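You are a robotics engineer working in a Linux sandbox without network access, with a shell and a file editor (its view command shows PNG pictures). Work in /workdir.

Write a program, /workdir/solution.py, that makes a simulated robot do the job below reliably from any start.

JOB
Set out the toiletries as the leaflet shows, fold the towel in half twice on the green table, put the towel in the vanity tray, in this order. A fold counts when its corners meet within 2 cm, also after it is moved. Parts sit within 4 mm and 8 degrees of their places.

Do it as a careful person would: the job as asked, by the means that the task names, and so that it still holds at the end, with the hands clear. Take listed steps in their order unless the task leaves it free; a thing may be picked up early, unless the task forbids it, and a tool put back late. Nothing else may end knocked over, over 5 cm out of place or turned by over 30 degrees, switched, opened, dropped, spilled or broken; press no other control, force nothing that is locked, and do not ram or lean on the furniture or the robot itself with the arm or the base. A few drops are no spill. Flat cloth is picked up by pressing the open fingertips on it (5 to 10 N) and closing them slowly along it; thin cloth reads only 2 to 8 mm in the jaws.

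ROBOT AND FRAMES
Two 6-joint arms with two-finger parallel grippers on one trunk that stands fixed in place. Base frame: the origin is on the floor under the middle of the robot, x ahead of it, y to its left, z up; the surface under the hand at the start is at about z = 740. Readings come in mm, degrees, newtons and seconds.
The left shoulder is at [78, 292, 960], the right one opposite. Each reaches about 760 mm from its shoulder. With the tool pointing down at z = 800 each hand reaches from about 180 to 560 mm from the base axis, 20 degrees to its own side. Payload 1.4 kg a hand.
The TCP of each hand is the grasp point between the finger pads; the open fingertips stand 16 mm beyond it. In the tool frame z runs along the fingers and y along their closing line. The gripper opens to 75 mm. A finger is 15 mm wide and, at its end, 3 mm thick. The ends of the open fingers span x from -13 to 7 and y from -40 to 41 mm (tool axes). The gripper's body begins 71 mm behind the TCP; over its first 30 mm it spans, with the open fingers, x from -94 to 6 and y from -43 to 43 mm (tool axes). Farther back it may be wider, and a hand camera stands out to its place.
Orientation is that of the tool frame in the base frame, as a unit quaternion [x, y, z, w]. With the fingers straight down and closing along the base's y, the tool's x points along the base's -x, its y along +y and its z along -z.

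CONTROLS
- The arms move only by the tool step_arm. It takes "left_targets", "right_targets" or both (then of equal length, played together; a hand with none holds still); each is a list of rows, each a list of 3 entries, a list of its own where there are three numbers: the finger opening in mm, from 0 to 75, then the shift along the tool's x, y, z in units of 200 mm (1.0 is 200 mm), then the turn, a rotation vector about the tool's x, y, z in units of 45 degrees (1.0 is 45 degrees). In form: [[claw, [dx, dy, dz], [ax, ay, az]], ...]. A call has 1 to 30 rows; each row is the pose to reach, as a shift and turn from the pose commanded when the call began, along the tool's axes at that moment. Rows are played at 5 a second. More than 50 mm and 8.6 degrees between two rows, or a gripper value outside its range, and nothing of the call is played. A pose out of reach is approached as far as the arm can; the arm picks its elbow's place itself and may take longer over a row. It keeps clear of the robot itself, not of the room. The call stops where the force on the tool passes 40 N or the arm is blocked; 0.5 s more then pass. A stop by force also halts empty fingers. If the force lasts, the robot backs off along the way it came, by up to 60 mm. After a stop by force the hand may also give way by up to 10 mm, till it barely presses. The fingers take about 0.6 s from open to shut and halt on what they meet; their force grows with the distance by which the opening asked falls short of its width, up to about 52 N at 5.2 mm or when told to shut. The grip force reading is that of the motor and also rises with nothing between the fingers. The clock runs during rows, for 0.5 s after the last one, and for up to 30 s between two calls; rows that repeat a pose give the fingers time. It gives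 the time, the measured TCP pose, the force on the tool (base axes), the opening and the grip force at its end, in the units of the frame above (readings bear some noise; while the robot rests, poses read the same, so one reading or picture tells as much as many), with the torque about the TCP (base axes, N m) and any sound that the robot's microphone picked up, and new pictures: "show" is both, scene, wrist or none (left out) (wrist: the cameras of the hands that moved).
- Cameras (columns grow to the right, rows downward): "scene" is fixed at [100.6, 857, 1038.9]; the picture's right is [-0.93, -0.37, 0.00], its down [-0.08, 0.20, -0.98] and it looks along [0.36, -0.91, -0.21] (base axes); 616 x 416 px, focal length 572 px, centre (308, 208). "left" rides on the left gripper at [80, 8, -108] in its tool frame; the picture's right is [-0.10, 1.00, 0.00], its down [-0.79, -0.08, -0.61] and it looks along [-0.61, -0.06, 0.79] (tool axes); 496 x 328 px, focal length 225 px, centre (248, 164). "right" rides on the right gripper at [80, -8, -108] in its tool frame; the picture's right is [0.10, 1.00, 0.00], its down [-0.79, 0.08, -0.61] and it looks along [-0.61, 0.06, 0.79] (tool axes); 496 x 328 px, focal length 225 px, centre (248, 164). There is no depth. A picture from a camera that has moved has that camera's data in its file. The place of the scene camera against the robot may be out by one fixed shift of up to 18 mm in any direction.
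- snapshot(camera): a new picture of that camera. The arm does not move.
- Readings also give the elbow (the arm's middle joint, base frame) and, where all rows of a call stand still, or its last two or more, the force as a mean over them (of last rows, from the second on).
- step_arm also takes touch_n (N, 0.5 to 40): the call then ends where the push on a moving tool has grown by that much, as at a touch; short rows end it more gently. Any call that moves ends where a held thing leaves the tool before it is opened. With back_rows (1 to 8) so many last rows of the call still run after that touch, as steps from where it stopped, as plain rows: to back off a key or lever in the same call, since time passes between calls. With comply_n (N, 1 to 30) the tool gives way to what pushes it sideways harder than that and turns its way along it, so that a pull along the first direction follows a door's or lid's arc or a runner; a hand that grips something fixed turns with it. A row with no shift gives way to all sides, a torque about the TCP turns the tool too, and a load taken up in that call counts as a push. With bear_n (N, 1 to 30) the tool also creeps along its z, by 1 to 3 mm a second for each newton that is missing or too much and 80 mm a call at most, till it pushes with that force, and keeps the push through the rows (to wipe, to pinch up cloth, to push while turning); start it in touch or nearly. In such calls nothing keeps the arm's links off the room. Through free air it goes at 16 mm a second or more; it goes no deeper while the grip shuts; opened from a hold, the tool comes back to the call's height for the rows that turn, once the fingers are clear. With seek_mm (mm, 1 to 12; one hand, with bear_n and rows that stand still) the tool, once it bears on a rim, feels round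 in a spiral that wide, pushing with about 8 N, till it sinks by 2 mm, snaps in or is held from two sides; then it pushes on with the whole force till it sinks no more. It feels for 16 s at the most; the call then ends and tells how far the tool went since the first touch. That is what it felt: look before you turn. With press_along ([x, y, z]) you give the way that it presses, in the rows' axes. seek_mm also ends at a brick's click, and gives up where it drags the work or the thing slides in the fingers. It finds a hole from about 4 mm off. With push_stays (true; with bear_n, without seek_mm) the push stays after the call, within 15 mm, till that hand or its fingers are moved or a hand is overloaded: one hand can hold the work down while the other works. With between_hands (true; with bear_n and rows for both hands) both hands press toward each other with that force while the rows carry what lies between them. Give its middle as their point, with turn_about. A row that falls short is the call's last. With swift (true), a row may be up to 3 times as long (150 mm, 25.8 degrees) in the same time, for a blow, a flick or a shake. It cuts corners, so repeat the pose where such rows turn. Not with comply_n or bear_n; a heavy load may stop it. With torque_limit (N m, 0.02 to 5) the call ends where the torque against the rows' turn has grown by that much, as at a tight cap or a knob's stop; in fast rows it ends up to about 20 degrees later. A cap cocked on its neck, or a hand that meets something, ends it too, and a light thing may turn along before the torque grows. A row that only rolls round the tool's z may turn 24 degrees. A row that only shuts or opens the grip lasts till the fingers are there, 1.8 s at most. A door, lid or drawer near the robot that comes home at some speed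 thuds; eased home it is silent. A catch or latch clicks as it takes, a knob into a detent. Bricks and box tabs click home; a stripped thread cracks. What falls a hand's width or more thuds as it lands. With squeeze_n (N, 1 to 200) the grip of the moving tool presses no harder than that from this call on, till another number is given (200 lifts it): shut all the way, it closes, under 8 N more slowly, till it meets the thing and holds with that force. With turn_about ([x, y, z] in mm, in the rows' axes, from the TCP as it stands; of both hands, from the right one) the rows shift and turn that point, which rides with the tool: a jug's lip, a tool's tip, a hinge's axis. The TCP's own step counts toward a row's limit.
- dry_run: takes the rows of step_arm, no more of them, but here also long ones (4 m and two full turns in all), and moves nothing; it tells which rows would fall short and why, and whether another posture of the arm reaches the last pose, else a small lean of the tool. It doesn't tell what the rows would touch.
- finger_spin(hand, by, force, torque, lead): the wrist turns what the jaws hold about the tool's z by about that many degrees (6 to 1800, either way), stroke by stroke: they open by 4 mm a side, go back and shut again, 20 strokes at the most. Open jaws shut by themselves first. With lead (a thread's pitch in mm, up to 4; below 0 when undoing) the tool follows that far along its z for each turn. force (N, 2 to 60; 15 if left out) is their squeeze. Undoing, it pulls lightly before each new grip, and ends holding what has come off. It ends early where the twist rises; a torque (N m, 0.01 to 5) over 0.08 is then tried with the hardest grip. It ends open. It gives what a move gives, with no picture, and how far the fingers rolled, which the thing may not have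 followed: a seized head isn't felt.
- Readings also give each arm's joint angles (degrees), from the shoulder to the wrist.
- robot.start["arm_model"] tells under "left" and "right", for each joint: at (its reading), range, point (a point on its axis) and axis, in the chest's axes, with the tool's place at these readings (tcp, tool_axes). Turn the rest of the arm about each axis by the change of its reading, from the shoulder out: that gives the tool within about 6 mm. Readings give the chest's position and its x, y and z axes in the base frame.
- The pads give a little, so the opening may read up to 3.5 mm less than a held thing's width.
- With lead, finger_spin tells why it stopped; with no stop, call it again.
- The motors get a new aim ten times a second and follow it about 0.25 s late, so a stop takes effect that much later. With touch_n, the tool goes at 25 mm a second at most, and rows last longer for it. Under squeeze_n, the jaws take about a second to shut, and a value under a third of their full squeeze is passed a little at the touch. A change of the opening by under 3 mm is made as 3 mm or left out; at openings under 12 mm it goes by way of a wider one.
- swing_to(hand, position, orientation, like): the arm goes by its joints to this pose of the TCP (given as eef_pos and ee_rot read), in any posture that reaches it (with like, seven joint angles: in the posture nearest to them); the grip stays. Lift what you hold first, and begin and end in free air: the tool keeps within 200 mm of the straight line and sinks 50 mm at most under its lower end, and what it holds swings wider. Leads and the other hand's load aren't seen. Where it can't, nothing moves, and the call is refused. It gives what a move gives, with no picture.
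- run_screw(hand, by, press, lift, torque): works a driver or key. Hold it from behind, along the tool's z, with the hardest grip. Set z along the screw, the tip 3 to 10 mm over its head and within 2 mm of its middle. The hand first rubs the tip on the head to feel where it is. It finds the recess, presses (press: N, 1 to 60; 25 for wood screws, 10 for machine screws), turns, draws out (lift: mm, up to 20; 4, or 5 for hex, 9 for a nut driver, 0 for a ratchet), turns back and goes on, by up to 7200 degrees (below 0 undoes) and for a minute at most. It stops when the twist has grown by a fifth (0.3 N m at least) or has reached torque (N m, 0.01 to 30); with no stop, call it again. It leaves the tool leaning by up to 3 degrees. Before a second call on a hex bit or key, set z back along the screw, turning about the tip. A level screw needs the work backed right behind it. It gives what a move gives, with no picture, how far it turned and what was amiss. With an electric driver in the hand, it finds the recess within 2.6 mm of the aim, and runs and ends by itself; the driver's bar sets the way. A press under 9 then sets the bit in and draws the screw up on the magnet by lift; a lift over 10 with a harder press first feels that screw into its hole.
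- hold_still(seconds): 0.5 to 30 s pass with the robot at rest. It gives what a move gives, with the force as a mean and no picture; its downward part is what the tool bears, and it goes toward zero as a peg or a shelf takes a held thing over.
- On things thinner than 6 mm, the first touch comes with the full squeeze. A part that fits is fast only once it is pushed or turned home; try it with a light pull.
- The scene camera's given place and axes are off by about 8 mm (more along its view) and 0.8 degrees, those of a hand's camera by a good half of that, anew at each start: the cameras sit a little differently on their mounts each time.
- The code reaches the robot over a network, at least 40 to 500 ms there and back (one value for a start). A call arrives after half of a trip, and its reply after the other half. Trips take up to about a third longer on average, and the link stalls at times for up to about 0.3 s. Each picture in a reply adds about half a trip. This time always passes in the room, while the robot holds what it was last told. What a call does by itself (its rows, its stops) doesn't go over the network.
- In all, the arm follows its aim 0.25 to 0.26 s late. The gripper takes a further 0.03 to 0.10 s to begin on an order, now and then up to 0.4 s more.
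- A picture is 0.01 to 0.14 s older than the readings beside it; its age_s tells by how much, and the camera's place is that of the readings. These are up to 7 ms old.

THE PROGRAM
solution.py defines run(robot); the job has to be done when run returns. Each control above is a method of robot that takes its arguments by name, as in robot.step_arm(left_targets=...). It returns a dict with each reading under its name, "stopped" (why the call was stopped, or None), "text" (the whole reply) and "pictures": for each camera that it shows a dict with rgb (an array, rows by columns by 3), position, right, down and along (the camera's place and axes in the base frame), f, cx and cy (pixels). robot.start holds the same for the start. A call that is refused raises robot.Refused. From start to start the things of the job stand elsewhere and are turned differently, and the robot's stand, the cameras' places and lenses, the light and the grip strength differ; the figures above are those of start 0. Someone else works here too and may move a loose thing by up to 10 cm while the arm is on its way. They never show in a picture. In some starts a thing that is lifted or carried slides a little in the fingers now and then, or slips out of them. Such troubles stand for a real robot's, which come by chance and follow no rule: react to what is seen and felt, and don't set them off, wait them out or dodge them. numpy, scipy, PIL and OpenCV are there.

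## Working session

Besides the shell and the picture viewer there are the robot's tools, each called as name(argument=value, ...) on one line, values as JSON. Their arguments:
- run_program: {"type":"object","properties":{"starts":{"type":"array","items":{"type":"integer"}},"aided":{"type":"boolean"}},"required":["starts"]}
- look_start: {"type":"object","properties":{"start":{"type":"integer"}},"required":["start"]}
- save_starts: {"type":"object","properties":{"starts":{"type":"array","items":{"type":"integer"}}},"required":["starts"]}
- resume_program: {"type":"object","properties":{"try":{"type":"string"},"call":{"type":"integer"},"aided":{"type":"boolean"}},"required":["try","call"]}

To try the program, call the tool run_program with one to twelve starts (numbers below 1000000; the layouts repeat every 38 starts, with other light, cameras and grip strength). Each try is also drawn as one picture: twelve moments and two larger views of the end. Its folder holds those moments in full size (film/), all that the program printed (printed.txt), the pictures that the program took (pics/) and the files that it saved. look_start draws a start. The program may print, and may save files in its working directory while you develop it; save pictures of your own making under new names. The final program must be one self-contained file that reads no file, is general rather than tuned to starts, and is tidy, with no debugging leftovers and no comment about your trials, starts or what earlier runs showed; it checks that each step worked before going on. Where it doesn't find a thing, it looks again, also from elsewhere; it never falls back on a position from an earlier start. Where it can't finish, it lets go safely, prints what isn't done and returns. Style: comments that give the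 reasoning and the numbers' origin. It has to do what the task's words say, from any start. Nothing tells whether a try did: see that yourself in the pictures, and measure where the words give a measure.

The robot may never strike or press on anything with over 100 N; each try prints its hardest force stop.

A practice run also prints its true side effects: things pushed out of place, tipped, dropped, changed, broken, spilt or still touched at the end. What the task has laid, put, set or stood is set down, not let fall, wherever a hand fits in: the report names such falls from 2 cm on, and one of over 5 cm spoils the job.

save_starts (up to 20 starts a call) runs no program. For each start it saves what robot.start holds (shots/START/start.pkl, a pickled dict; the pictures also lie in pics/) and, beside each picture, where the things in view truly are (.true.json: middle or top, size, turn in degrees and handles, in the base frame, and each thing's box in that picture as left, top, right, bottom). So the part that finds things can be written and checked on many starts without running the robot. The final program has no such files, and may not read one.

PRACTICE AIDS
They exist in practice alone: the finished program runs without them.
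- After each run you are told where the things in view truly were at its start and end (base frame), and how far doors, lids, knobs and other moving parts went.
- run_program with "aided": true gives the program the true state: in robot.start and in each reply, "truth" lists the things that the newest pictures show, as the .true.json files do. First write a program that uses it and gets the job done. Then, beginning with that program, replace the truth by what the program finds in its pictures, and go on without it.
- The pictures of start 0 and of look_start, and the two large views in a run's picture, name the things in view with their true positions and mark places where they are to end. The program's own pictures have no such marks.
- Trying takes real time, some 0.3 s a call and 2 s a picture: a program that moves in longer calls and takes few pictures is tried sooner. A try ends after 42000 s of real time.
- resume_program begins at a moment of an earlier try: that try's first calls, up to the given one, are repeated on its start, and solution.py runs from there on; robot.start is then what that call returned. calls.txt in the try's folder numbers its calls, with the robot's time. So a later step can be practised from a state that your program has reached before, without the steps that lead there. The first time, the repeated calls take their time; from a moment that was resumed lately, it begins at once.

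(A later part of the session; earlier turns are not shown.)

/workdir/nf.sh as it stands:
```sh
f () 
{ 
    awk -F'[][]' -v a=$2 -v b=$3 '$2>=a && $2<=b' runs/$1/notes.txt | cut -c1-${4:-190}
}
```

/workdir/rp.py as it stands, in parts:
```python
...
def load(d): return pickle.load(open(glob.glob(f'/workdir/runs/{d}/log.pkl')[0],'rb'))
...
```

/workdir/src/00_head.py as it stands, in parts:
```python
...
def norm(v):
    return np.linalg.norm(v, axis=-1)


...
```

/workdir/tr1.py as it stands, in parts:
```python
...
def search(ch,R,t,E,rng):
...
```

run_program(starts=[21,24,25,26,27,28,29,30,31,32,33,36], aided=true)

```text
start 21: the program ran to its end; ended at 1394 s after 810 calls; force stops 0; side effects: none; picture: runs/042_start21/film.png
truly, at the start (base frame, mm): lotion bottle middle [396.0, -180.0, 779.0], turned -53.0 degrees; mouthwash bottle middle [417.0, 122.0, 779.0], turned -24.0 degrees; bath gel bottle middle [454.0, 18.0, 779.0], turned 48.0 degrees; dental kit middle [509.0, -386.0, 785.0], turned -48.0 degrees; wrapped soap middle [368.0, -276.0, 750.0], turned -147.0 degrees; towel middle [524.0, 220.0, 762.0], its own corners [[530.0, 251.0, 743.0], [578.0, 137.0, 744.0], [502.0, 116.0, 774.0], [445.0, 323.0, 743.0]], 28% lying open; green table top [680.0, 120.0, 740.0], turned -90.0 degrees; vanity tray top [570.0, -141.0, 746.0], turned -90.0 degrees; vanity tray middle [570.0, -175.0, 752.0], turned -90.0 degrees
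truly, at the end (base frame, mm): lotion bottle middle [679.0, -278.0, 787.0], turned -72.0 degrees; mouthwash bottle middle [629.0, -278.0, 787.0], turned -78.0 degrees; bath gel bottle middle [580.0, -279.0, 787.0], turned 17.0 degrees; dental kit middle [530.0, -278.0, 793.0], turned -89.0 degrees; wrapped soap middle [470.0, -279.0, 768.0], turned -168.0 degrees; towel middle [508.0, 388.0, 750.0], its own corners [[551.0, 197.0, 747.0], [613.0, 510.0, 743.0], [608.0, 503.0, 751.0], [551.0, 197.0, 766.0]], 43% lying open; green table top [680.0, 120.0, 740.0], turned -90.0 degrees; vanity tray top [570.0, -141.0, 746.0], turned -90.0 degrees; vanity tray middle [570.0, -175.0, 752.0], turned -90.0 degrees
run
    try: _run(_Logged(robot))
         ~~~~^^^^^^^^^^^^^^^^
  File "solution.py", line 1995, in run
    ends = T.spread(); note('SPREAD', ends)
  File "solution.py", line 1799, in spread
    raise Failure("the towel could not be spread out")
<run_path>.Failure: the towel could not be spread out

start 24: the program ran to its end; ended at 1762 s after 1016 calls; force stops 0; side effects: none; picture: runs/042_start24/film.png
truly, at the start (base frame, mm): lotion bottle middle [374.0, 115.0, 779.0], turned -24.0 degrees; mouthwash bottle middle [302.0, 210.0, 779.0], turned 65.0 degrees; bath gel bottle middle [290.0, -28.0, 779.0], turned -127.0 degrees; dental kit middle [269.0, -82.0, 785.0], turned 88.0 degrees; wrapped soap middle [295.0, -299.0, 750.0], turned -167.0 degrees; towel middle [425.0, 376.0, 762.0], its own corners [[419.0, 413.0, 743.0], [514.0, 333.0, 744.0], [456.0, 277.0, 770.0], [318.0, 435.0, 743.0]], 29% lying open; green table top [580.0, 220.0, 740.0], turned -90.0 degrees; vanity tray top [470.0, -41.0, 746.0], turned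 -90.0 degrees; vanity tray middle [470.0, -75.0, 752.0], turned -90.0 degrees
truly, at the end (base frame, mm): lotion bottle middle [580.0, -178.0, 787.0], turned -62.0 degrees; mouthwash bottle middle [531.0, -178.0, 787.0], turned 12.0 degrees; bath gel bottle middle [480.0, -179.0, 787.0], turned -155.0 degrees; dental kit middle [430.0, -179.0, 793.0], turned 90.0 degrees; wrapped soap middle [372.0, -179.0, 768.0], turned -121.0 degrees; towel middle [425.0, -44.0, 761.0], its own corners [[351.0, 48.0, 755.0], [431.0, 31.0, 778.0], [372.0, 58.0, 767.0], [388.0, 56.0, 759.0]], 25% lying open; green table top [580.0, 220.0, 740.0], turned -90.0 degrees; vanity tray top [470.0, -41.0, 746.0], turned -90.0 degrees; vanity tray middle [470.0, -75.0, 752.0], turned -90.0 degrees

start 25: the program ran to its end; ended at 1620 s after 954 calls; force stops 0; side effects: none; picture: runs/042_start25/film.png
truly, at the start (base frame, mm): lotion bottle middle [414.0, 38.0, 779.0], turned 131.0 degrees; mouthwash bottle middle [493.0, -456.0, 779.0], turned -11.0 degrees; bath gel bottle middle [328.0, -167.0, 779.0], turned -65.0 degrees; dental kit middle [344.0, -353.0, 785.0], turned -90.0 degrees; wrapped soap middle [348.0, -498.0, 750.0], turned 59.0 degrees; towel middle [490.0, 155.0, 762.0], its own corners [[499.0, 188.0, 743.0], [491.0, 34.0, 743.0], [488.0, 47.0, 752.0], [420.0, 258.0, 743.0]], 31% lying open; green table top [630.0, 20.0, 740.0], turned -90.0 degrees; vanity tray top [520.0, -241.0, 746.0], turned -90.0 degrees; vanity tray middle [520.0, -275.0, 752.0], turned -90.0 degrees
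truly, at the end (base frame, mm): lotion bottle middle [630.0, -379.0, 787.0], turned 71.0 degrees; mouthwash bottle middle [581.0, -378.0, 787.0], turned -3.0 degrees; bath gel bottle middle [530.0, -379.0, 787.0], turned -90.0 degrees; dental kit middle [481.0, -378.0, 793.0], turned -90.0 degrees; wrapped soap middle [421.0, -378.0, 768.0], turned 94.0 degrees; towel middle [480.0, -244.0, 759.0], its own corners [[417.0, -151.0, 749.0], [422.0, -150.0, 770.0], [424.0, -142.0, 767.0], [419.0, -147.0, 754.0]], 26% lying open; green table top [630.0, 20.0, 740.0], turned -90.0 degrees; vanity tray top [520.0, -241.0, 746.0], turned -90.0 degrees; vanity tray middle [520.0, -275.0, 752.0], turned -90.0 degrees

start 26: the program ran to its end; ended at 345 s after 125 calls; force stops 0; side effects: none; picture: runs/042_start26/film.png
truly, at the start (base frame, mm): lotion bottle middle [380.0, -43.0, 779.0], turned -157.0 degrees; mouthwash bottle middle [368.0, -458.0, 779.0], turned -52.0 degrees; bath gel bottle middle [427.0, 29.0, 779.0], turned 111.0 degrees; dental kit middle [266.0, -412.0, 785.0], turned 105.0 degrees; wrapped soap middle [279.0, -288.0, 750.0], turned -2.0 degrees; towel middle [427.0, 111.0, 764.0], its own corners [[442.0, 132.0, 743.0], [488.0, 38.0, 743.0], [413.0, -4.0, 799.0], [351.0, 206.0, 743.0]], 29% lying open; green table top [580.0, 20.0, 740.0], turned -90.0 degrees; vanity tray top [470.0, -241.0, 746.0], turned -90.0 degrees; vanity tray middle [470.0, -275.0, 752.0], turned -90.0 degrees
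truly, at the end (base frame, mm): lotion bottle middle [380.0, -43.0, 779.0], turned -157.0 degrees; mouthwash bottle middle [368.0, -458.0, 779.0], turned -52.0 degrees; bath gel bottle middle [427.0, 29.0, 779.0], turned 111.0 degrees; dental kit middle [266.0, -412.0, 785.0], turned 105.0 degrees; wrapped soap middle [279.0, -288.0, 750.0], turned -2.0 degrees; towel middle [427.0, 111.0, 764.0], its own corners [[442.0, 132.0, 743.0], [488.0, 38.0, 743.0], [413.0, -4.0, 799.0], [351.0, 206.0, 743.0]], 29% lying open; green table top [580.0, 20.0, 740.0], turned -90.0 degrees; vanity tray top [470.0, -241.0, 746.0], turned -90.0 degrees; vanity tray middle [470.0, -275.0, 752.0], turned -90.0 degrees
e "solution.py", line 1990, in run
    X = Toiletries(room, views)
  File "solution.py", line 1148, in __init__
    self.search(item)
    ~~~~~~~~~~~^^^^^^
  File "solution.py", line 1174, in search
    raise Failure("the %s was not found" % item.name)
<run_path>.Failure: the bath gel was not found

start 27: the program ran to its end; ended at 1265 s after 701 calls; force stops 0; side effects: none; picture: runs/042_start27/film.png
truly, at the start (base frame, mm): lotion bottle middle [306.0, 49.0, 779.0], turned 71.0 degrees; mouthwash bottle middle [393.0, 148.0, 779.0], turned -16.0 degrees; bath gel bottle middle [375.0, 214.0, 779.0], turned 80.0 degrees; dental kit middle [314.0, -73.0, 785.0], turned -21.0 degrees; wrapped soap middle [325.0, -300.0, 750.0], turned -52.0 degrees; towel middle [502.0, 281.0, 761.0], its own corners [[509.0, 315.0, 743.0], [551.0, 198.0, 744.0], [473.0, 180.0, 775.0], [433.0, 384.0, 743.0]], 30% lying open; green table top [630.0, 170.0, 740.0], turned -90.0 degrees; vanity tray top [520.0, -91.0, 746.0], turned -90.0 degrees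; vanity tray middle [520.0, -125.0, 752.0], turned -90.0 degrees
truly, at the end (base frame, mm): lotion bottle middle [629.0, -228.0, 787.0], turned 5.0 degrees; mouthwash bottle middle [581.0, -228.0, 787.0], turned -57.0 degrees; bath gel bottle middle [531.0, -228.0, 787.0], turned 29.0 degrees; dental kit middle [481.0, -229.0, 793.0], turned -90.0 degrees; wrapped soap middle [421.0, -229.0, 768.0], turned -18.0 degrees; towel middle [492.0, 490.0, 747.0], its own corners [[376.0, 658.0, 745.0], [539.0, 302.0, 744.0], [470.0, 286.0, 743.0], [380.0, 668.0, 749.0]], 50% lying open; green table top [630.0, 170.0, 740.0], turned -90.0 degrees; vanity tray top [520.0, -91.0, 746.0], turned -90.0 degrees; vanity tray middle [520.0, -125.0, 752.0], turned -90.0 degrees
run
    try: _run(_Logged(robot))
         ~~~~^^^^^^^^^^^^^^^^
  File "solution.py", line 1995, in run
    ends = T.spread(); note('SPREAD', ends)
  File "solution.py", line 1799, in spread
    raise Failure("the towel could not be spread out")
<run_path>.Failure: the towel could not be spread out

start 28: the program ran to its end; ended at 1322 s after 773 calls; force stops 0; side effects: none; picture: runs/042_start28/film.png
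truly, at the start (base frame, mm): lotion bottle middle [278.0, -42.0, 779.0], turned 67.0 degrees; mouthwash bottle middle [453.0, 66.0, 779.0], turned -37.0 degrees; bath gel bottle middle [244.0, 29.0, 779.0], turned -114.0 degrees; dental kit middle [283.0, -209.0, 785.0], turned -164.0 degrees; wrapped soap middle [369.0, -370.0, 750.0], turned -49.0 degrees; towel middle [380.0, 237.0, 763.0], its own corners [[365.0, 267.0, 743.0], [469.0, 214.0, 744.0], [427.0, 146.0, 771.0], [261.0, 271.0, 743.0]], 28% lying open; green table top [580.0, 120.0, 740.0], turned -90.0 degrees; vanity tray top [470.0, -141.0, 746.0], turned -90.0 degrees; vanity tray middle [470.0, -175.0, 752.0], turned -90.0 degrees
truly, at the end (base frame, mm): lotion bottle middle [580.0, -279.0, 787.0], turned -4.0 degrees; mouthwash bottle middle [530.0, -279.0, 787.0], turned -83.0 degrees; bath gel bottle middle [479.0, -278.0, 787.0], turned -151.0 degrees; dental kit middle [429.0, -279.0, 793.0], turned 90.0 degrees; wrapped soap middle [371.0, -279.0, 768.0], turned -41.0 degrees; towel middle [533.0, 338.0, 746.0], its own corners [[540.0, 512.0, 743.0], [532.0, 162.0, 743.0], [395.0, 189.0, 743.0], [408.0, 511.0, 743.0]], 69% lying open; green table top [580.0, 120.0, 740.0], turned -90.0 degrees; vanity tray top [470.0, -141.0, 746.0], turned -90.0 degrees; leaflet middle [753.0, 48.0, 873.0], turned -99.0 degrees; vanity tray middle [470.0, -175.0, 752.0], turned -90.0 degrees
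run
    try: _run(_Logged(robot))
         ~~~~^^^^^^^^^^^^^^^^
  File "solution.py", line 1995, in run
    ends = T.spread(); note('SPREAD', ends)
  File "solution.py", line 1799, in spread
    raise Failure("the towel could not be spread out")
<run_path>.Failure: the towel could not be spread out

start 29: the program ran to its end; ended at 1256 s after 714 calls; force stops 0; side effects: none; picture: runs/042_start29/film.png
truly, at the start (base frame, mm): lotion bottle middle [370.0, 47.0, 779.0], turned 150.0 degrees; mouthwash bottle middle [390.0, -257.0, 779.0], turned 131.0 degrees; bath gel bottle middle [385.0, -203.0, 779.0], turned 78.0 degrees; dental kit middle [461.0, -386.0, 785.0], turned -49.0 degrees; wrapped soap middle [557.0, -380.0, 750.0], turned -123.0 degrees; towel middle [537.0, 222.0, 762.0], its own corners [[537.0, 257.0, 743.0], [613.0, 154.0, 743.0], [539.0, 118.0, 769.0], [440.0, 296.0, 743.0]], 29% lying open; green table top [680.0, 120.0, 740.0], turned -90.0 degrees; vanity tray top [570.0, -141.0, 746.0], turned -90.0 degrees; vanity tray middle [570.0, -175.0, 752.0], turned -90.0 degrees
truly, at the end (base frame, mm): mouthwash bottle middle [630.0, -279.0, 787.0], turned 86.0 degrees; bath gel bottle middle [579.0, -279.0, 787.0], turned 59.0 degrees; dental kit middle [531.0, -278.0, 793.0], turned -90.0 degrees; wrapped soap middle [469.0, -278.0, 768.0], turned -114.0 degrees; towel middle [537.0, 358.0, 746.0], its own corners [[381.0, 489.0, 743.0], [585.0, 151.0, 743.0], [578.0, 154.0, 748.0], [380.0, 497.0, 747.0]], 52% lying open; green table top [680.0, 120.0, 740.0], turned -90.0 degrees; vanity tray top [570.0, -141.0, 746.0], turned -90.0 degrees; vanity tray middle [570.0, -175.0, 752.0], turned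 -90.0 degrees
run
    try: _run(_Logged(robot))
         ~~~~^^^^^^^^^^^^^^^^
  File "solution.py", line 1995, in run
    ends = T.spread(); note('SPREAD', ends)
  File "solution.py", line 1799, in spread
    raise Failure("the towel could not be spread out")
<run_path>.Failure: the towel could not be spread out

start 30: the program ran to its end; ended at 1365 s after 746 calls; force stops 0; side effects: none; picture: runs/042_start30/film.png
truly, at the start (base frame, mm): lotion bottle middle [351.0, -329.0, 779.0], turned -90.0 degrees; mouthwash bottle middle [340.0, -242.0, 779.0], turned -90.0 degrees; bath gel bottle middle [340.0, -62.0, 779.0], turned -22.0 degrees; dental kit middle [351.0, -494.0, 785.0], turned -139.0 degrees; wrapped soap middle [293.0, -316.0, 750.0], turned 176.0 degrees; towel middle [494.0, 85.0, 762.0], its own corners [[490.0, 121.0, 743.0], [570.0, 25.0, 744.0], [504.0, -18.0, 777.0], [389.0, 159.0, 743.0]], 28% lying open; green table top [630.0, 20.0, 740.0], turned -90.0 degrees; vanity tray top [520.0, -241.0, 746.0], turned -90.0 degrees; vanity tray middle [520.0, -275.0, 752.0], turned -90.0 degrees
truly, at the end (base frame, mm): lotion bottle middle [629.0, -378.0, 787.0], turned -68.0 degrees; mouthwash bottle middle [581.0, -378.0, 787.0], turned -144.0 degrees; bath gel bottle middle [531.0, -379.0, 787.0], turned -56.0 degrees; dental kit middle [481.0, -379.0, 793.0], turned -90.0 degrees; wrapped soap middle [421.0, -379.0, 768.0], turned -126.0 degrees; towel middle [609.0, 351.0, 757.0], its own corners [[652.0, 486.0, 743.0], [716.0, 340.0, 743.0], [601.0, 434.0, 743.0], [606.0, 491.0, 747.0]], 27% lying open; green table top [630.0, 20.0, 740.0], turned -90.0 degrees; vanity tray top [520.0, -241.0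, 746.0], turned -90.0 degrees; vanity tray middle [520.0, -275.0, 752.0], turned -90.0 degrees
run
    try: _run(_Logged(robot))
         ~~~~^^^^^^^^^^^^^^^^
  File "solution.py", line 1995, in run
    ends = T.spread(); note('SPREAD', ends)
  File "solution.py", line 1799, in spread
    raise Failure("the towel could not be spread out")
<run_path>.Failure: the towel could not be spread out

start 31: the program ran to its end; ended at 1883 s after 1039 calls; force stops 0; side effects: none; picture: runs/042_start31/film.png
truly, at the start (base frame, mm): lotion bottle middle [517.0, 27.0, 779.0], turned -21.0 degrees; mouthwash bottle middle [542.0, -401.0, 779.0], turned 62.0 degrees; bath gel bottle middle [430.0, 26.0, 779.0], turned -117.0 degrees; dental kit middle [383.0, -159.0, 785.0], turned 17.0 degrees; wrapped soap middle [356.0, -293.0, 750.0], turned 91.0 degrees; towel middle [517.0, 338.0, 760.0], its own corners [[536.0, 377.0, 743.0], [560.0, 254.0, 744.0], [473.0, 218.0, 743.0], [468.0, 454.0, 743.0]], 32% lying open; green table top [680.0, 120.0, 740.0], turned -90.0 degrees; vanity tray top [570.0, -141.0, 746.0], turned -90.0 degrees; vanity tray middle [570.0, -175.0, 752.0], turned -90.0 degrees
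truly, at the end (base frame, mm): lotion bottle middle [679.0, -278.0, 787.0], turned -59.0 degrees; mouthwash bottle middle [629.0, -279.0, 787.0], turned -32.0 degrees; bath gel bottle middle [580.0, -278.0, 787.0], turned -164.0 degrees; dental kit middle [530.0, -279.0, 793.0], turned -89.0 degrees; wrapped soap middle [470.0, -279.0, 768.0], turned 103.0 degrees; towel middle [510.0, 399.0, 754.0], its own corners [[563.0, 423.0, 748.0], [373.0, 343.0, 746.0], [493.0, 230.0, 746.0], [375.0, 432.0, 743.0]], 39% lying open; green table top [680.0, 120.0, 740.0], turned -90.0 degrees; vanity tray top [570.0, -141.0, 746.0], turned -90.0 degrees; vanity tray middle [570.0, -175.0, 752.0], turned -90.0 degrees
er(45 - yaws, UP)), signs)
           ~~~~~~~~~~^^^^^^^^^^^^^^^^^^^^^^^^^^^^^^^^^^^^^^^^^^^^^^^^^^^^^^^^^^^^^^^^^^^^^^^^^^^^^
  File "solution.py", line 1556, in best_match
    raise Failure("the towel's edge is not where it should be")
<run_path>.Failure: the towel's edge is not where it should be

start 32: the program ran to its end; ended at 1897 s after 1126 calls; force stops 0; side effects: none; picture: runs/042_start32/film.png
truly, at the start (base frame, mm): lotion bottle middle [415.0, 105.0, 779.0], turned -99.0 degrees; mouthwash bottle middle [497.0, 106.0, 779.0], turned 103.0 degrees; bath gel bottle middle [378.0, -181.0, 779.0], turned -125.0 degrees; dental kit middle [395.0, -283.0, 785.0], turned -49.0 degrees; wrapped soap middle [396.0, -374.0, 750.0], turned -94.0 degrees; towel middle [540.0, 283.0, 760.0], its own corners [[560.0, 322.0, 743.0], [590.0, 206.0, 744.0], [498.0, 155.0, 743.0], [482.0, 408.0, 743.0]], 34% lying open; green table top [680.0, 120.0, 740.0], turned -90.0 degrees; vanity tray top [570.0, -141.0, 746.0],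 turned -90.0 degrees; vanity tray middle [570.0, -175.0, 752.0], turned -90.0 degrees
truly, at the end (base frame, mm): lotion bottle middle [679.0, -278.0, 787.0], turned -155.0 degrees; mouthwash bottle middle [629.0, -278.0, 787.0], turned 61.0 degrees; bath gel bottle middle [581.0, -278.0, 787.0], turned -145.0 degrees; dental kit middle [531.0, -279.0, 793.0], turned -90.0 degrees; wrapped soap middle [471.0, -278.0, 768.0], turned -80.0 degrees; towel middle [524.0, -138.0, 760.0], its own corners [[454.0, -51.0, 749.0], [448.0, -52.0, 764.0], [456.0, -43.0, 767.0], [456.0, -47.0, 757.0]], 25% lying open; green table top [680.0, 120.0, 740.0], turned -90.0 degrees; vanity tray top [570.0, -141.0, 746.0], turned -90.0 degrees; vanity tray middle [570.0, -175.0, 752.0], turned -90.0 degrees

start 33: the program ran to its end; ended at 2257 s after 1117 calls; force stops 0; side effects: none; picture: runs/042_start33/film.png
truly, at the start (base frame, mm): lotion bottle middle [295.0, -3.0, 779.0], turned -53.0 degrees; mouthwash bottle middle [284.0, -90.0, 779.0], turned 28.0 degrees; bath gel bottle middle [320.0, 138.0, 779.0], turned 10.0 degrees; dental kit middle [434.0, 41.0, 785.0], turned 151.0 degrees; wrapped soap middle [359.0, -408.0, 750.0], turned 85.0 degrees; towel middle [373.0, 310.0, 760.0], its own corners [[378.0, 341.0, 743.0], [365.0, 189.0, 743.0], [362.0, 202.0, 755.0], [301.0, 406.0, 743.0]], 30% lying open; green table top [580.0, 120.0, 740.0], turned -90.0 degrees; vanity tray top [470.0, -141.0, 746.0], turned -90.0 degrees; vanity tray middle [470.0, -175.0, 752.0], turned -90.0 degrees; leaflet middle [732.0, -59.0, 873.0], turned -88.0 degrees
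truly, at the end (base frame, mm): lotion bottle middle [581.0, -278.0, 787.0], turned -122.0 degrees; mouthwash bottle middle [531.0, -279.0, 787.0], turned -22.0 degrees; bath gel bottle middle [480.0, -278.0, 787.0], turned -48.0 degrees; dental kit middle [430.0, -279.0, 793.0], turned 91.0 degrees; wrapped soap middle [370.0, -279.0, 768.0], turned 96.0 degrees; towel middle [430.0, -148.0, 759.0], its own corners [[385.0, -62.0, 749.0], [383.0, -53.0, 776.0], [353.0, -45.0, 750.0], [354.0, -58.0, 749.0]], 29% lying open; green table top [580.0, 120.0, 740.0], turned -90.0 degrees; vanity tray top [470.0, -141.0, 746.0], turned -90.0 degrees; vanity tray middle [470.0, -175.0, 752.0], turned -90.0 degrees

start 36: the program ran to its end; ended at 2117 s after 1194 calls; force stops 0; side effects: none; picture: runs/042_start36/film.png
truly, at the start (base frame, mm): lotion bottle middle [565.0, 117.0, 779.0], turned -154.0 degrees; mouthwash bottle middle [439.0, 0.0, 779.0], turned -74.0 degrees; bath gel bottle middle [440.0, 117.0, 779.0], turned -169.0 degrees; dental kit middle [474.0, -355.0, 785.0], turned -162.0 degrees; wrapped soap middle [431.0, -202.0, 750.0], turned 60.0 degrees; towel middle [560.0, 332.0, 761.0], its own corners [[561.0, 367.0, 743.0], [618.0, 254.0, 744.0], [551.0, 223.0, 774.0], [471.0, 428.0, 743.0]], 28% lying open; green table top [730.0, 170.0, 740.0], turned -90.0 degrees; vanity tray top [620.0, -91.0, 746.0], turned -90.0 degrees
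truly, at the end (base frame, mm): lotion bottle middle [746.0, -252.0, 787.0], turned -168.0 degrees; mouthwash bottle middle [697.0, -260.0, 787.0], turned -102.0 degrees; bath gel bottle middle [646.0, -267.0, 787.0], turned 136.0 degrees; dental kit middle [597.0, -275.0, 793.0], turned -82.0 degrees; wrapped soap middle [538.0, -285.0, 768.0], turned 58.0 degrees; towel middle [573.0, -93.0, 763.0], its own corners [[511.0, -6.0, 744.0], [511.0, -10.0, 782.0], [507.0, -1.0, 767.0], [513.0, 1.0, 760.0]], 25% lying open; green table top [730.0, 170.0, 740.0], turned -90.0 degrees; vanity tray top [616.0, -133.0, 746.0], turned -81.0 degrees; vanity tray middle [622.0, -166.0, 752.0], turned -81.0 degrees
```

```bash
cd /workdir; cat > an1.py <<'E'
import re,ast,sys,glob,numpy as np
def parse(d):
    for l in open(d+'/notes.txt'):
        m=re.match(r'\[(\d+)\] ([A-Za-z0-9 ]+?) (\[\[[-\d,\[\]]*\]\])(?: tips (\[\[.*?\]\]))?',l)
        if m: yield int(m[1]),m[2],np.array(ast.literal_eval(m[3]),float),(np.array(ast.literal_eval(m[4]),float) if m[4] else None),l
        else:
            m=re.match(r'\[(\d+)\] +(.*)',l)
            if m: yield int(m[1]),m[2],None,None,l
if __name__=='__main__':
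    rows=[]
    for d in sorted(glob.glob('runs/%s_*'%sys.argv[1])):
        cur=None
        for k,tag,P,T,l in parse(d):
            if tag.startswith('VARIANT'): cur=[tag[8:],d[-7:].strip('_start'),k]; rows.append(cur)
            if cur is None: continue
            if tag.startswith('pinch '): cur.append(re.search(r'gap (\d+\.\d)',l)[1])
            if tag.startswith('STOPPED'): cur.append('slip('+re.search(r'row (\d+) \((.)',l).expand(r'\1\2')+')')
            if tag=='hanging':
                s=np.linalg.norm(P-np.roll(P,-1,0),axis=1); cur.append('hang %d %d'%(s[3],s[1]))
            if tag=='coming back': cur.append('land %d %d'%(P[0,0],P[1,0]))
            if tag=='FOLD1':
                a=(P[0]-P[1])[:2]; a/=np.linalg.norm(a); R=np.array([[a[1],-a[0]],a])
                cur.append('L %3d %3d z%d  R %3d %3d z%d'%(*R@(P[3]-P[0])[:2],P[3,2],*R@(P[2]-P[1])[:2],P[2,2])); cur=None
            if tag.startswith('FAILED'): cur.append(tag[:60]); cur=None
    for r in sorted(rows): print(*r)
E
python3 an1.py 042
```

```text
17 21 363 0.0 1.8 FAILED the towel is not in the fingers
17 24 345 1.4 3.5 hang 271 265 land -8 -14 L   5   7 z15  R  -1  13 z9
17 25 317 0.0 1.9 FAILED the towel is not in the fingers
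17 27 332 1.4 3.0 hang 272 272 land -6 2 L   4   5 z17  R   0   8 z9
17 31 1003 1.5 3.3 slip(6r) FAILED stopped in row 6 (right hand): the held thing left th
17 32 1001 1.5 2.3 hang 270 264 land -3 -14 L   3   7 z19  R   0  17 z9
17 33 739 2.4 2.7 slip(15r) FAILED stopped in row 15 (right hand): the held thing left t
17 36 836 2.6 2.6 hang 267 264 land 103 43 L   0   6 z18  R   0   9 z10
24 24 897 2.5 3.6 hang 276 273 land -3 5 L   0   9 z18  R -16  19 z23
24 25 830 2.4 3.0 hang 274 269 land -5 -11 L   0   5 z13  R  -2  12 z11
24 29 301 3.0 3.0 hang 265 268 land -4 3 L   2   6 z13  R  -2  10 z9
24 30 375 2.4 2.4 hang 273 270 land -3 4 L   0   3 z15  R  -7  11 z9
24 31 755 2.9 3.3 hang 273 267 land -7 -8 L   1   6 z14  R  -3  12 z11
24 32 890 2.5 2.5 hang 270 273 land 3 -3 L  -6   6 z21  R -13  13 z21
24 33 332 2.7 2.7 hang 269 261 land -13 -6 L   3   5 z14  R   0  16 z9
24 36 604 3.2 2.6 hang 275 276 land 88 25 L   1   7 z14  R  -1  10 z10
34 21 425 2.5 4.1 hang 270 270 land -13 -20 L   1   5 z15  R  -3  13 z13
34 24 454 3.2 3.6 hang 270 255 land 32 42 L -18  10 z30  R -22  15 z21
34 25 344 2.7 2.9 hang 252 248 land 5 50 L   2   4 z7  R   9   9 z9
34 31 378 4.0 4.0 hang 246 245 land 12 38 L  -6  11 z10  R -46  21 z3
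34 32 380 3.1 3.1 hang 242 269 land 16 0 L  -1   4 z7  R  -1   9 z11
34 33 895 3.0 3.0 hang 274 272 land 10 2 L -10   0 z18  R  -5   3 z10
34 36 1072 3.5 3.2 hang 277 267 land 99 54 L   1   5 z17  R -11   9 z9
44 24 695 3.4 4.2 hang 270 242 land 39 36 L -22   8 z27  R -30  13 z11
44 25 612 4.2 5.1 hang 266 246 land 19 43 L -20   6 z12  R -40  16 z3
44 28 333 6.1 4.3 hang 240 246 land 30 29 L -27   2 z3  R -37  12 z3
44 31 644 5.5 4.4 hang 243 244 land 23 18 L -26   2 z3  R -27  11 z6
44 32 584 3.8 4.0 hang 247 245 land 26 47 L -25   4 z16  R -30  13 z5
44 33 991 4.8 3.9 hang 261 259 land 49 42 L -30   0 z12  R -31  11 z8
44 36 460 4.8 3.8 hang 241 239 land 131 77 L -26   7 z3  R -38  13 z5
```

```bash
cd /workdir && cat > an2.py <<'E'
from an1 import *
for d in sorted(glob.glob('runs/%s_*'%sys.argv[1])):
    out=[d[-7:]];g=[]
    for k,tag,P,T,l in parse(d):
        if tag.startswith('pinch '): g=(g+[re.search(r'gap (\d+\.\d)',l)[1]])[-2:]
        if tag.startswith('shot'): out.append('%d'%(100*float(l.split()[4])))
        if tag=='taken': out.append('<%d %s'%(k,','.join(g)))
        if tag.startswith('forth'): out.append('f'+tag[6:])
        if tag=='laid out': out.append('>')
        if tag=='FOLD1': out.append('F1\n    ')
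        if tag=='FOLD2': out.append('F2')
        if tag.startswith('STOPPED'): out.append('STOP')
        if tag.startswith(('FAILED','spread:')): out.append('[%d %s %s]'%(k,tag[7:45],','.join(g)))
    print(*out)
E
python3 an2.py 042; source nf.sh; f 042_start36 1130 1200 150 | grep -v led
```

```text
start21 30 44 53 53 90 97 98 [374 the towel is not in the fingers 0.0,1.8] 96 95 98 F1
     51 <478 8.5,1.8 f290 [479 the towel is not in the fingers 8.5,1.8] 28 28 30 28 30 28 28 33 34 32 31 33 31 33 33 34 33 32 34 34 34 35 42 42
start24 30 56 92 99 F1
     52 <400 3.8,3.9 f290 > 94 98 100 F1
     46 <506 6.4,5.0 f290 > 62 64 64 68 63 63 63 80 83 95 98 99 F1
     48 <747 4.3,6.4 f290 > 65 67 69 67 69 65 81 99 101 F1
     50 F2 26 26 25
start25 33 42 59 68 95 96 100 [327 the towel is not in the fingers 0.0,1.9] 101 F1
     52 <400 3.8,3.7 f290 > 88 87 88 <464 2.6,3.2 f290 > 84 79 83 94 95 96 94 100 98 F1
     56 <669 7.2,3.0 f290 > 90 90 93 88 93 91 90 94 99 99 F1
     52 F2 28 28 26
start26
start27 31 51 78 95 94 98 100 F1
     53 <385 7.4,8.1 f290 > 48 49 49 49 50 47 50 51 48 50 50 45 50 51 45 50 51 47 50 43 50 50 50 43
start28 28 48 66 81 92 96 96 F1
     56 <389 4.0,6.9 f290 > 50 56 60 59 61 69 73 74 74 70 67 75 74 70 75 75 68 76 75 75 69 76 76 76
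start29 32 54 90 97 102 F1
     53 <358 8.4,5.7 f290 > 52 55 55 54 48 54 54 54 52 47 53 52 51 53 48 53 54 53 50 52 53 53 53 48
start30 30 45 70 83 83 98 96 101 F1
     53 <428 8.5,8.2 f290 STOP [431 stopped in row 16 (right hand): the he 8.5,8.2] 26 27 27 26 27 28 28 28 27 27 28 28 27 27 27 27 27 27 27 28 27 27 28 27
start31 STOP 35 61 96 99 101 F1
     56 <431 7.0,4.4 f290 > 55 70 80 85 90 90 94 91 91 <593 2.4,2.4 f290 > 100 98 103 F1
     56 STOP <703 3.7,2.9 f290 > 90 99 100 F1
     53 <808 8.1,3.5 f290 > 60 67 67 67 68 65 67 82 85 84 98 101 STOP [1019 stopped in row 6 (right hand): the hel 1.5,3.3] 40
start32 36 56 75 78 88 96 95 98 99 99 F1
     52 <432 4.0,7.3 f290 > 64 67 66 67 60 62 90 101 99 F1
     48 <640 8.8,4.2 f290 > 61 62 63 66 67 66 65 65 65 66 78 81 80 83 98 100 F1
     51 <947 4.2,4.2 f290 > 100 99 101 F1
     52 F2 28 28 26
start33 31 46 68 94 98 100 F1
     53 <387 7.5,3.9 f290 > 57 57 57 56 63 62 61 63 63 65 65 68 68 73 87 88 99 99 100 <715 6.3,1.8 f290 > 101 STOP [754 stopped in row 15 (right hand): the he 2.4,2.7] 43 45 47 51 71 71 67 74 101 101 F1
     52 <951 4.2,3.9 f290 > 99 101 F1
     56 F2 30 30 28
start36 STOP 30 39 50 57 68 87 91 99 100 99 100 F1
     56 STOP <519 4.2,2.9 f290 > 94 98 100 99 101 F1
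     53 <657 3.2,7.4 f290 > 55 59 59 63 61 63 81 93 97 98 99 F1
     52 <888 8.3,3.8 f290 > 65 65 66 72 68 74 74 82 98 100 101 F1
     52 F2 27 28 25
[1130] over [[95,251,3],[-2,-53,82],[-11,-46,78],[2,5,14]] tips [[60,143,72]] D [58]
[1132] down [[95,251,3],[2,-17,39],[-6,-9,36],[1,5,12]] tips [[58,167,27]] D [22]
[1136] FOLD2 [[95,251,3],[-2,-7,18],[-7,3,13],[1,5,7]]   D [12]
[1150] shot 3 cover 0.27 [[524. 523. 743.] [522. 517. 761.] [518. 526. 756.] [525. 528. 750.]] 0.27
[1150] packet [-131.4  497.9  745. ] 93.00 [213.2 145.8   0. ]
[1154]   slid [-3.16  7.87 -0.27] [-7.5  3.7  2.9]
[1167] shot 3 cover 0.28 [[540. 332. 743.] [538. 327. 761.] [534. 336. 756.] [541. 338. 750.]] 0.26
[1167] packet [-88.1 305.3 745. ] 90.00 [212.6 149.9   0. ]
[1167] STAGED mid [-37. 359.] axis 81 172 size 195 140 top 776.00 z0 3 [[-6,1,18],[3,6,13],[6,0,7]] D 12
[1174]   pinch right [-5.47 -4.24  0.82] gap 8.00 [-4.  -5.8  6.7] pitch 45
[1175] pinched mid [-35. 358.] axis 83 173 size 189 130 top 777.00 z0 3 [[-8,1,18],[2,6,13],[5,0,7]] D 13
[1179] laid mid [-36.  83.] axis 81 173 size 173 132 top 800.00 z0 4 [[-3,0,37],[5,4,23],[7,-2,16]] D 10
[1192] shot 3 cover 0.25 [[539.  48. 744.] [538.  44. 782.] [535.  54. 767.] [542.  55. 760.]] 0.25
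[1192] packet [-41.7  34.9 764. ] 91.50 [197.3 150.3   0. ]
[1193] STOWED mid [-36.  80.] axis 80 173 size 189 134 top 796.00 z0 4 [[-4,0,38],[5,4,23],[7,-2,16]] D 11
[1194] real 2386.76 cpu 96.05
```

```bash
cd /workdir && source nf.sh; python3 - <<'E'
from rp import *
last=None
for i,(n,k,r) in enumerate(load('042_start36')):
    if isinstance(r,str): continue
    for t in r.get('truth') or []:
        if t['name']=='vanity tray' and 'top' in t and (last is None or norm(np.array(t['top'])-last)>1.5): last=np.array(t['top']); print(i,t['top'],t['yaw'])
E
grep -E "STOPPED|SETOUT|\] tray" runs/042_start36/notes.txt | cut -c1-150; grep -E "STOPPED" runs/042_start31/notes.txt | cut -c1-150;  f 042_start26 0 200 150 | tail -42; sed -n '/^class Toiletries/,/def in_well/p' src/55_setout.py;  sed -n '/def next_move/,$p' src/55_setout.py
```

```text
0 [620.0, -91.0, 746.0] -90.0
299 [616.0, -133.0, 746.0] -81.0
[131] STOPPED stopped in row 13 (right hand): the held thing left the tool; the commanded pose is now the measured one
[143] tray [np.int64(77), np.int64(77), np.int64(138), np.int64(137)] [2.17 2.23 1.76 1.83]
[289] tray [np.int64(44), np.int64(44), np.int64(88), np.int64(84)] [1.11 1.71 1.04 1.91]
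[289] SETOUT
[514] STOPPED stopped in row 16 (right hand): the held thing left the tool; the commanded pose is now the measured one
[104] STOPPED stopped in row 4 (right hand): the held thing left the tool; the commanded pose is now the measured one
[698] STOPPED stopped in row 11 (right hand): the held thing left the tool; the commanded pose is now the measured one
[1017] STOPPED stopped in row 6 (right hand): the held thing left the tool; the commanded pose is now the measured one
[31] cal view left [ 54.4  10.2  92.8  70.6  96.  -82.8] 29 15 False
[34] cal view left [ 16.1  -2.5  49.9  62.7  74.5 -73. ] 200 70 True
[37] cal view left [ 56.9  14.7  70.5  31.2 121.  -58.1] 197 72 True
[40] cal view left [ 39.3  51.5  50.   40.7  72.1 -47.1] 240 64 True
[43] cal view left [41.7 49.5 48.  78.2 67.8 68.7] 154 76 True
[46] cal view left [40.2 13.6 57.2 53.6 65.9 73.1] 134 68 True
[49] cal view left [ 30.5   9.1 123.6  32.5  55.9  81.6] 188 62 True
[49] adjust [ 6.91  4.45  2.95  5.69  3.85  7.76 15.84  8.64  3.59  3.61  3.34  4.61  4.12  2.77  4.33] [ 458.2 -276.8    0.1    0.4   -0.3    0.4    
[55] find lotion 0.50 [0.59 0.79] [369.  -45.5 736.7] [-0.    0.02  1.  ] [0.49]
[55] rest lotion 0.51 [0.59 0.7 ] [368.6 -45.  739.6] off truth [ 0.7 -0.1 -0.4  0.   0. ]
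[55] find mouthwash 0.53 [0.55 0.93] [ 354.8 -458.4  739.8] [0. 0. 1.] [0.51]
[55] rest mouthwash 0.54 [0.55 0.93] [ 354.7 -458.   739.9] off truth [-1.7  1.9 -0.1  0.   0. ]
[55] find bath gel 0.14 [0.25 0.39] [ 552.7 -268.2  748.3] [-0.09  0.09  0.99] [0.16]
[55] find bath gel 0.22 [0.34 0.48] [ 526.3 -298.   770.2] [ 0.85 -0.49 -0.2 ] [0.28 0.27 0.26 0.24 0.22 0.22 0.22]
[55] find dental kit 0.53 [0.54 0.96] [ 252.7 -415.2  742.8] [0.01 0.   1.  ] [0.52 0.52 0.45 0.41]
[55] rest dental kit 0.50 [0.52 0.94] [ 253.3 -415.6  740.6] off truth [-1.  -1.5  0.6 -1.2  0. ]
[55] find soap 0.65 [0.66 0.97] [ 265.5 -288.3  737.1] [-0.01  0.    1.  ] [0.64]
[55] rest soap 0.62 [0.63 0.96] [ 265.5 -289.   739.3] off truth [-1.7  1.1 -0.7  0.   0. ]
[64] find bath gel 0.15 [0.22 0.57] [ 540.3 -203.7  751. ] [-0.02  0.03  1.  ] [0.23 0.19 0.15]
[64] find bath gel 0.18 [0.29 0.47] [ 562.  -191.4  771.3] [ 0.27 -0.96 -0.11] [0.26 0.25 0.25 0.25 0.24 0.24 0.22]
[70] find bath gel 0.14 [0.22 0.51] [ 536.1 -181.2  743.1] [ 0.13 -0.02  0.99] [0.14]
[70] find bath gel 0.18 [0.28 0.48] [ 592.7 -371.7  741.4] [-0.04  0.99  0.15] [0.29 0.24 0.24 0.23 0.23 0.22 0.22]
[79] find bath gel 0.31 [0.44 0.6 ] [415.   27.6 741.3] [-0.   -0.01  1.  ] [0.3  0.16 0.14 0.13 0.12]
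[79] find bath gel 0.27 [0.39 0.56] [ 331.9 -396.2  765.8] [ 0.07  1.   -0.05] [0.32 0.3  0.27 0.27 0.26 0.26 0.26]
[86] find bath gel 0.31 [0.44 0.6 ] [415.   27.6 741.3] [-0.   -0.01  1.  ] [0.3  0.14]
[86] find bath gel 0.20 [0.31 0.49] [ 563.4 -217.6  770.7] [ 0.26  0.96 -0.09] [0.31 0.3  0.27 0.27 0.27 0.26 0.26]
[92] find bath gel 0.26 [0.38 0.56] [412.2  29.5 742.8] [ 0.03 -0.03  1.  ] [0.23]
[92] find bath gel 0.20 [0.31 0.49] [ 563.4 -217.6  770.7] [ 0.26  0.96 -0.09] [0.31 0.3  0.3  0.27 0.27 0.26 0.26]
[98] find bath gel 0.28 [0.39 0.6 ] [409.9  30.5 744.6] [ 0.05 -0.03  1.  ] [0.29]
[98] find bath gel 0.20 [0.31 0.49] [ 563.4 -217.6  770.7] [ 0.26  0.96 -0.09] [0.31 0.3  0.29 0.27 0.27 0.27 0.26]
[104] find bath gel 0.28 [0.39 0.6 ] [409.9  30.5 744.6] [ 0.05 -0.03  1.  ] [0.29]
[104] find bath gel 0.20 [0.31 0.49] [ 563.4 -217.6  770.7] [ 0.26  0.96 -0.09] [0.31 0.3  0.27 0.26 0.24 0.24 0.23]
[111] find bath gel 0.19 [0.29 0.47] [405.5  24.2 741.5] [0.13 0.02 0.99] [0.18]
[111] find bath gel 0.20 [0.31 0.49] [ 563.4 -217.6  770.7] [ 0.26  0.96 -0.09] [0.31 0.27 0.26 0.24 0.24 0.23 0.23]
[118] find bath gel 0.19 [0.29 0.47] [405.5  24.2 741.5] [0.13 0.02 0.99] [0.18]
[118] find bath gel 0.22 [0.3  0.61] [ 534.2 -120.   753.8] [ 0.81 -0.58 -0.01] [0.29 0.29 0.27 0.26 0.24 0.23 0.22]
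[125] find bath gel 0.19 [0.29 0.47] [405.5  24.2 741.5] [0.13 0.02 0.99] [0.18]
[125] find bath gel 0.23 [0.34 0.54] [ 515.3 -155.9  767.4] [ 1.    0.04 -0.05] [0.32 0.29 0.29 0.27 0.27 0.26 0.25]
[125] find bath gel 0.19 [0.29 0.47] [405.5  24.2 741.5] [0.13 0.02 0.99] [0.18]
[125] find bath gel 0.23 [0.34 0.54] [ 515.3 -155.9  767.4] [ 1.    0.04 -0.05] [0.32 0.29 0.29 0.27 0.27 0.26 0.25]
[125] Traceback (most recent call last):
[125] real 436.18 cpu 167.49
class Toiletries:
    """Puts the five items into their wells, in the leaflet's order."""

    def __init__(self, room, views):
        self.room, self.body = room, room.body
        leaflet = [(Bottle, "lotion"), (Bottle, "mouthwash"), (Bottle, "bath gel"), (Carton, "dental kit"), (Soap, "soap")]
        self.items = [kind(name, seat) for (kind, name), seat in zip(leaflet, SEATS)]
        missing = [item for item in self.items if not item.find(room, views)]
        self.chart_items()
        for item in missing:
            self.search(item)

    def chart_items(self):
        found = [item for item in self.items if item.foot is not None]
        self.room.things = {item.name: item.balls(item.foot, item.axes) for item in found}
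        self.room.tray.filled = [item.seat for item in found if self.off_seat(item) < 20]

    def off_seat(self, item):
        """How far the item's foot or top is from where it belongs."""
        miss = item.foot - self.room.tray.to_room(item.seat)
        return max(norm(miss), norm(miss + item.height * (item.axes[:, 2] - UP)))

    def search(self, item, views=()):
        """Look where the item was last or seemed to be, and then all over the table, until it shows."""
        room, views, done = self.room, list(views), []
        spots = list(room.tray.to_room(at(SEARCH_SPOTS, TABLE_Z)))
        if item.foot is not None:
            spots = [at(item.foot, TABLE_Z)] + sorted(spots, key=lambda spot: norm(spot - item.foot))
        while spots:
            fresh = item.hunch is not None and all(norm(item.hunch - spot) > 50 for spot in done)
            done.append(item.hunch if fresh else spots.pop(0))
            views += room.look(done[-1])
            if item.find(room, views):
                break
        else:
            if not item.find(room, views, SURE):
                raise Failure("the %s was not found" % item.name)
        self.chart_items()

    def take_stock(self, doubted):
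        """Look afresh at the tray and find these items. Returns all that are not in their wells."""
        room = self.room
        views = room.look(room.tray.to_room([-65, -45, TRAY_TOP]))
        room.follow_tray(views)
        for item in [item for item in doubted if not self.in_well(item, views)]:
            score, foot, axes = item.fit(views, room.tray.to_room(item.seat + 3 * UP), room.tray.axes, [5, 5, 4, 10, 10, 6], 14)
            note("   leaning %.2f" % score, foot - room.tray.to_room(item.seat), axes[:, 2])  #dbg
            if score > 1.35 * SURE:  # it leans on the rim
                item.foot, item.axes = foot, axes
            else:
                self.search(item, views)
        self.chart_items()
        return [item for item in self.items if self.off_seat(item) > 0.1]

    def in_well(self, item, views, sure=SURE):
    def next_move(self, item):
        """A move of the item or, if it has fallen against others, of one of those."""
        others = [other for other in self.items if self.off_seat(other) > 25 and 0 < norm(other.foot - item.foot) < 130]
        move = self.plan(item)
        for other in sorted(others, key=lambda other: norm(other.foot - item.foot - item.hold * item.axes[:, 2])):
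            move = move or self.plan(other, away_from=item)
        if not move:
            raise Failure("the %s cannot be brought to its well" % item.name)
        return move

    def bring(self, item, arm, grasp, goal, axes):
        """Make a move. True if the item then stands in its well."""
        to_well = norm(goal - self.room.tray.to_room(item.seat)) < 1
        views = [self.hover(arm, item, grasp)]
        if self.off_seat(item) < 25 and self.in_well(item, views):  # the look from afar has erred
            return True
        try:
            held = self.pick_up(arm, item, grasp, views)
            taken = arm.pose()
            try:
                p, R = self.hand_for(held, at(goal, TRAY_TOP + 28), axes @ grasp, axes[:, 2])
                self.carry(arm, item, held, p, R)
                if to_well:
                    self.insert(arm, item, held, R)
                else:
                    self.set_down(arm, *self.hand_for(self.in_hand(self.body.look(arm), item, held), goal, R, axes[:, 2]))
            except Failure:
                if arm.opening > 15:  # still in the hand: back to where it stood
                    self.carry(arm, item, held, taken[0] + 25 * UP, taken[1])
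                    self.set_down(arm, *taken)
                else:
                    item.foot = at(arm.pose()[0], TABLE_Z)
                raise
        finally:
            self.release(arm)
        item.foot, item.axes = goal, axes
        views = [self.body.look(arm)]  # the hand's shadow dulls the item now
        if not (self.in_well(item, views, 0.6 * SURE) if to_well else item.rest(self.room.tray, views, goal, axes)):
            raise Failure("the %s is not where it was put" % item.name)
        self.chart_items()
        return to_well

    def set_out(self, astray=None):
        """Bring the items to their wells, until a look at the tray shows them all there."""
        astray, troubles = list(self.items if astray is None else astray), 0
        for _ in range(30):
            if not astray:
                return
            try:
                if self.bring(*self.next_move(astray[0])):
                    astray = astray[1:] or self.take_stock(self.items)
            except Failure as trouble:  #dbg
                note("TROUBLE", trouble)  #dbg
                troubles += 1  #dbg
                if troubles > 8: raise  #dbg
                astray = self.take_stock([item for item in self.items if item not in astray[1:]])  #dbg
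            except Failure:
                troubles += 1
                if troubles > 8:
                    raise
                astray = self.take_stock([item for item in self.items if item not in astray[1:]])
        raise Failure("the %s does not stay in its well" % astray[0].name)
```

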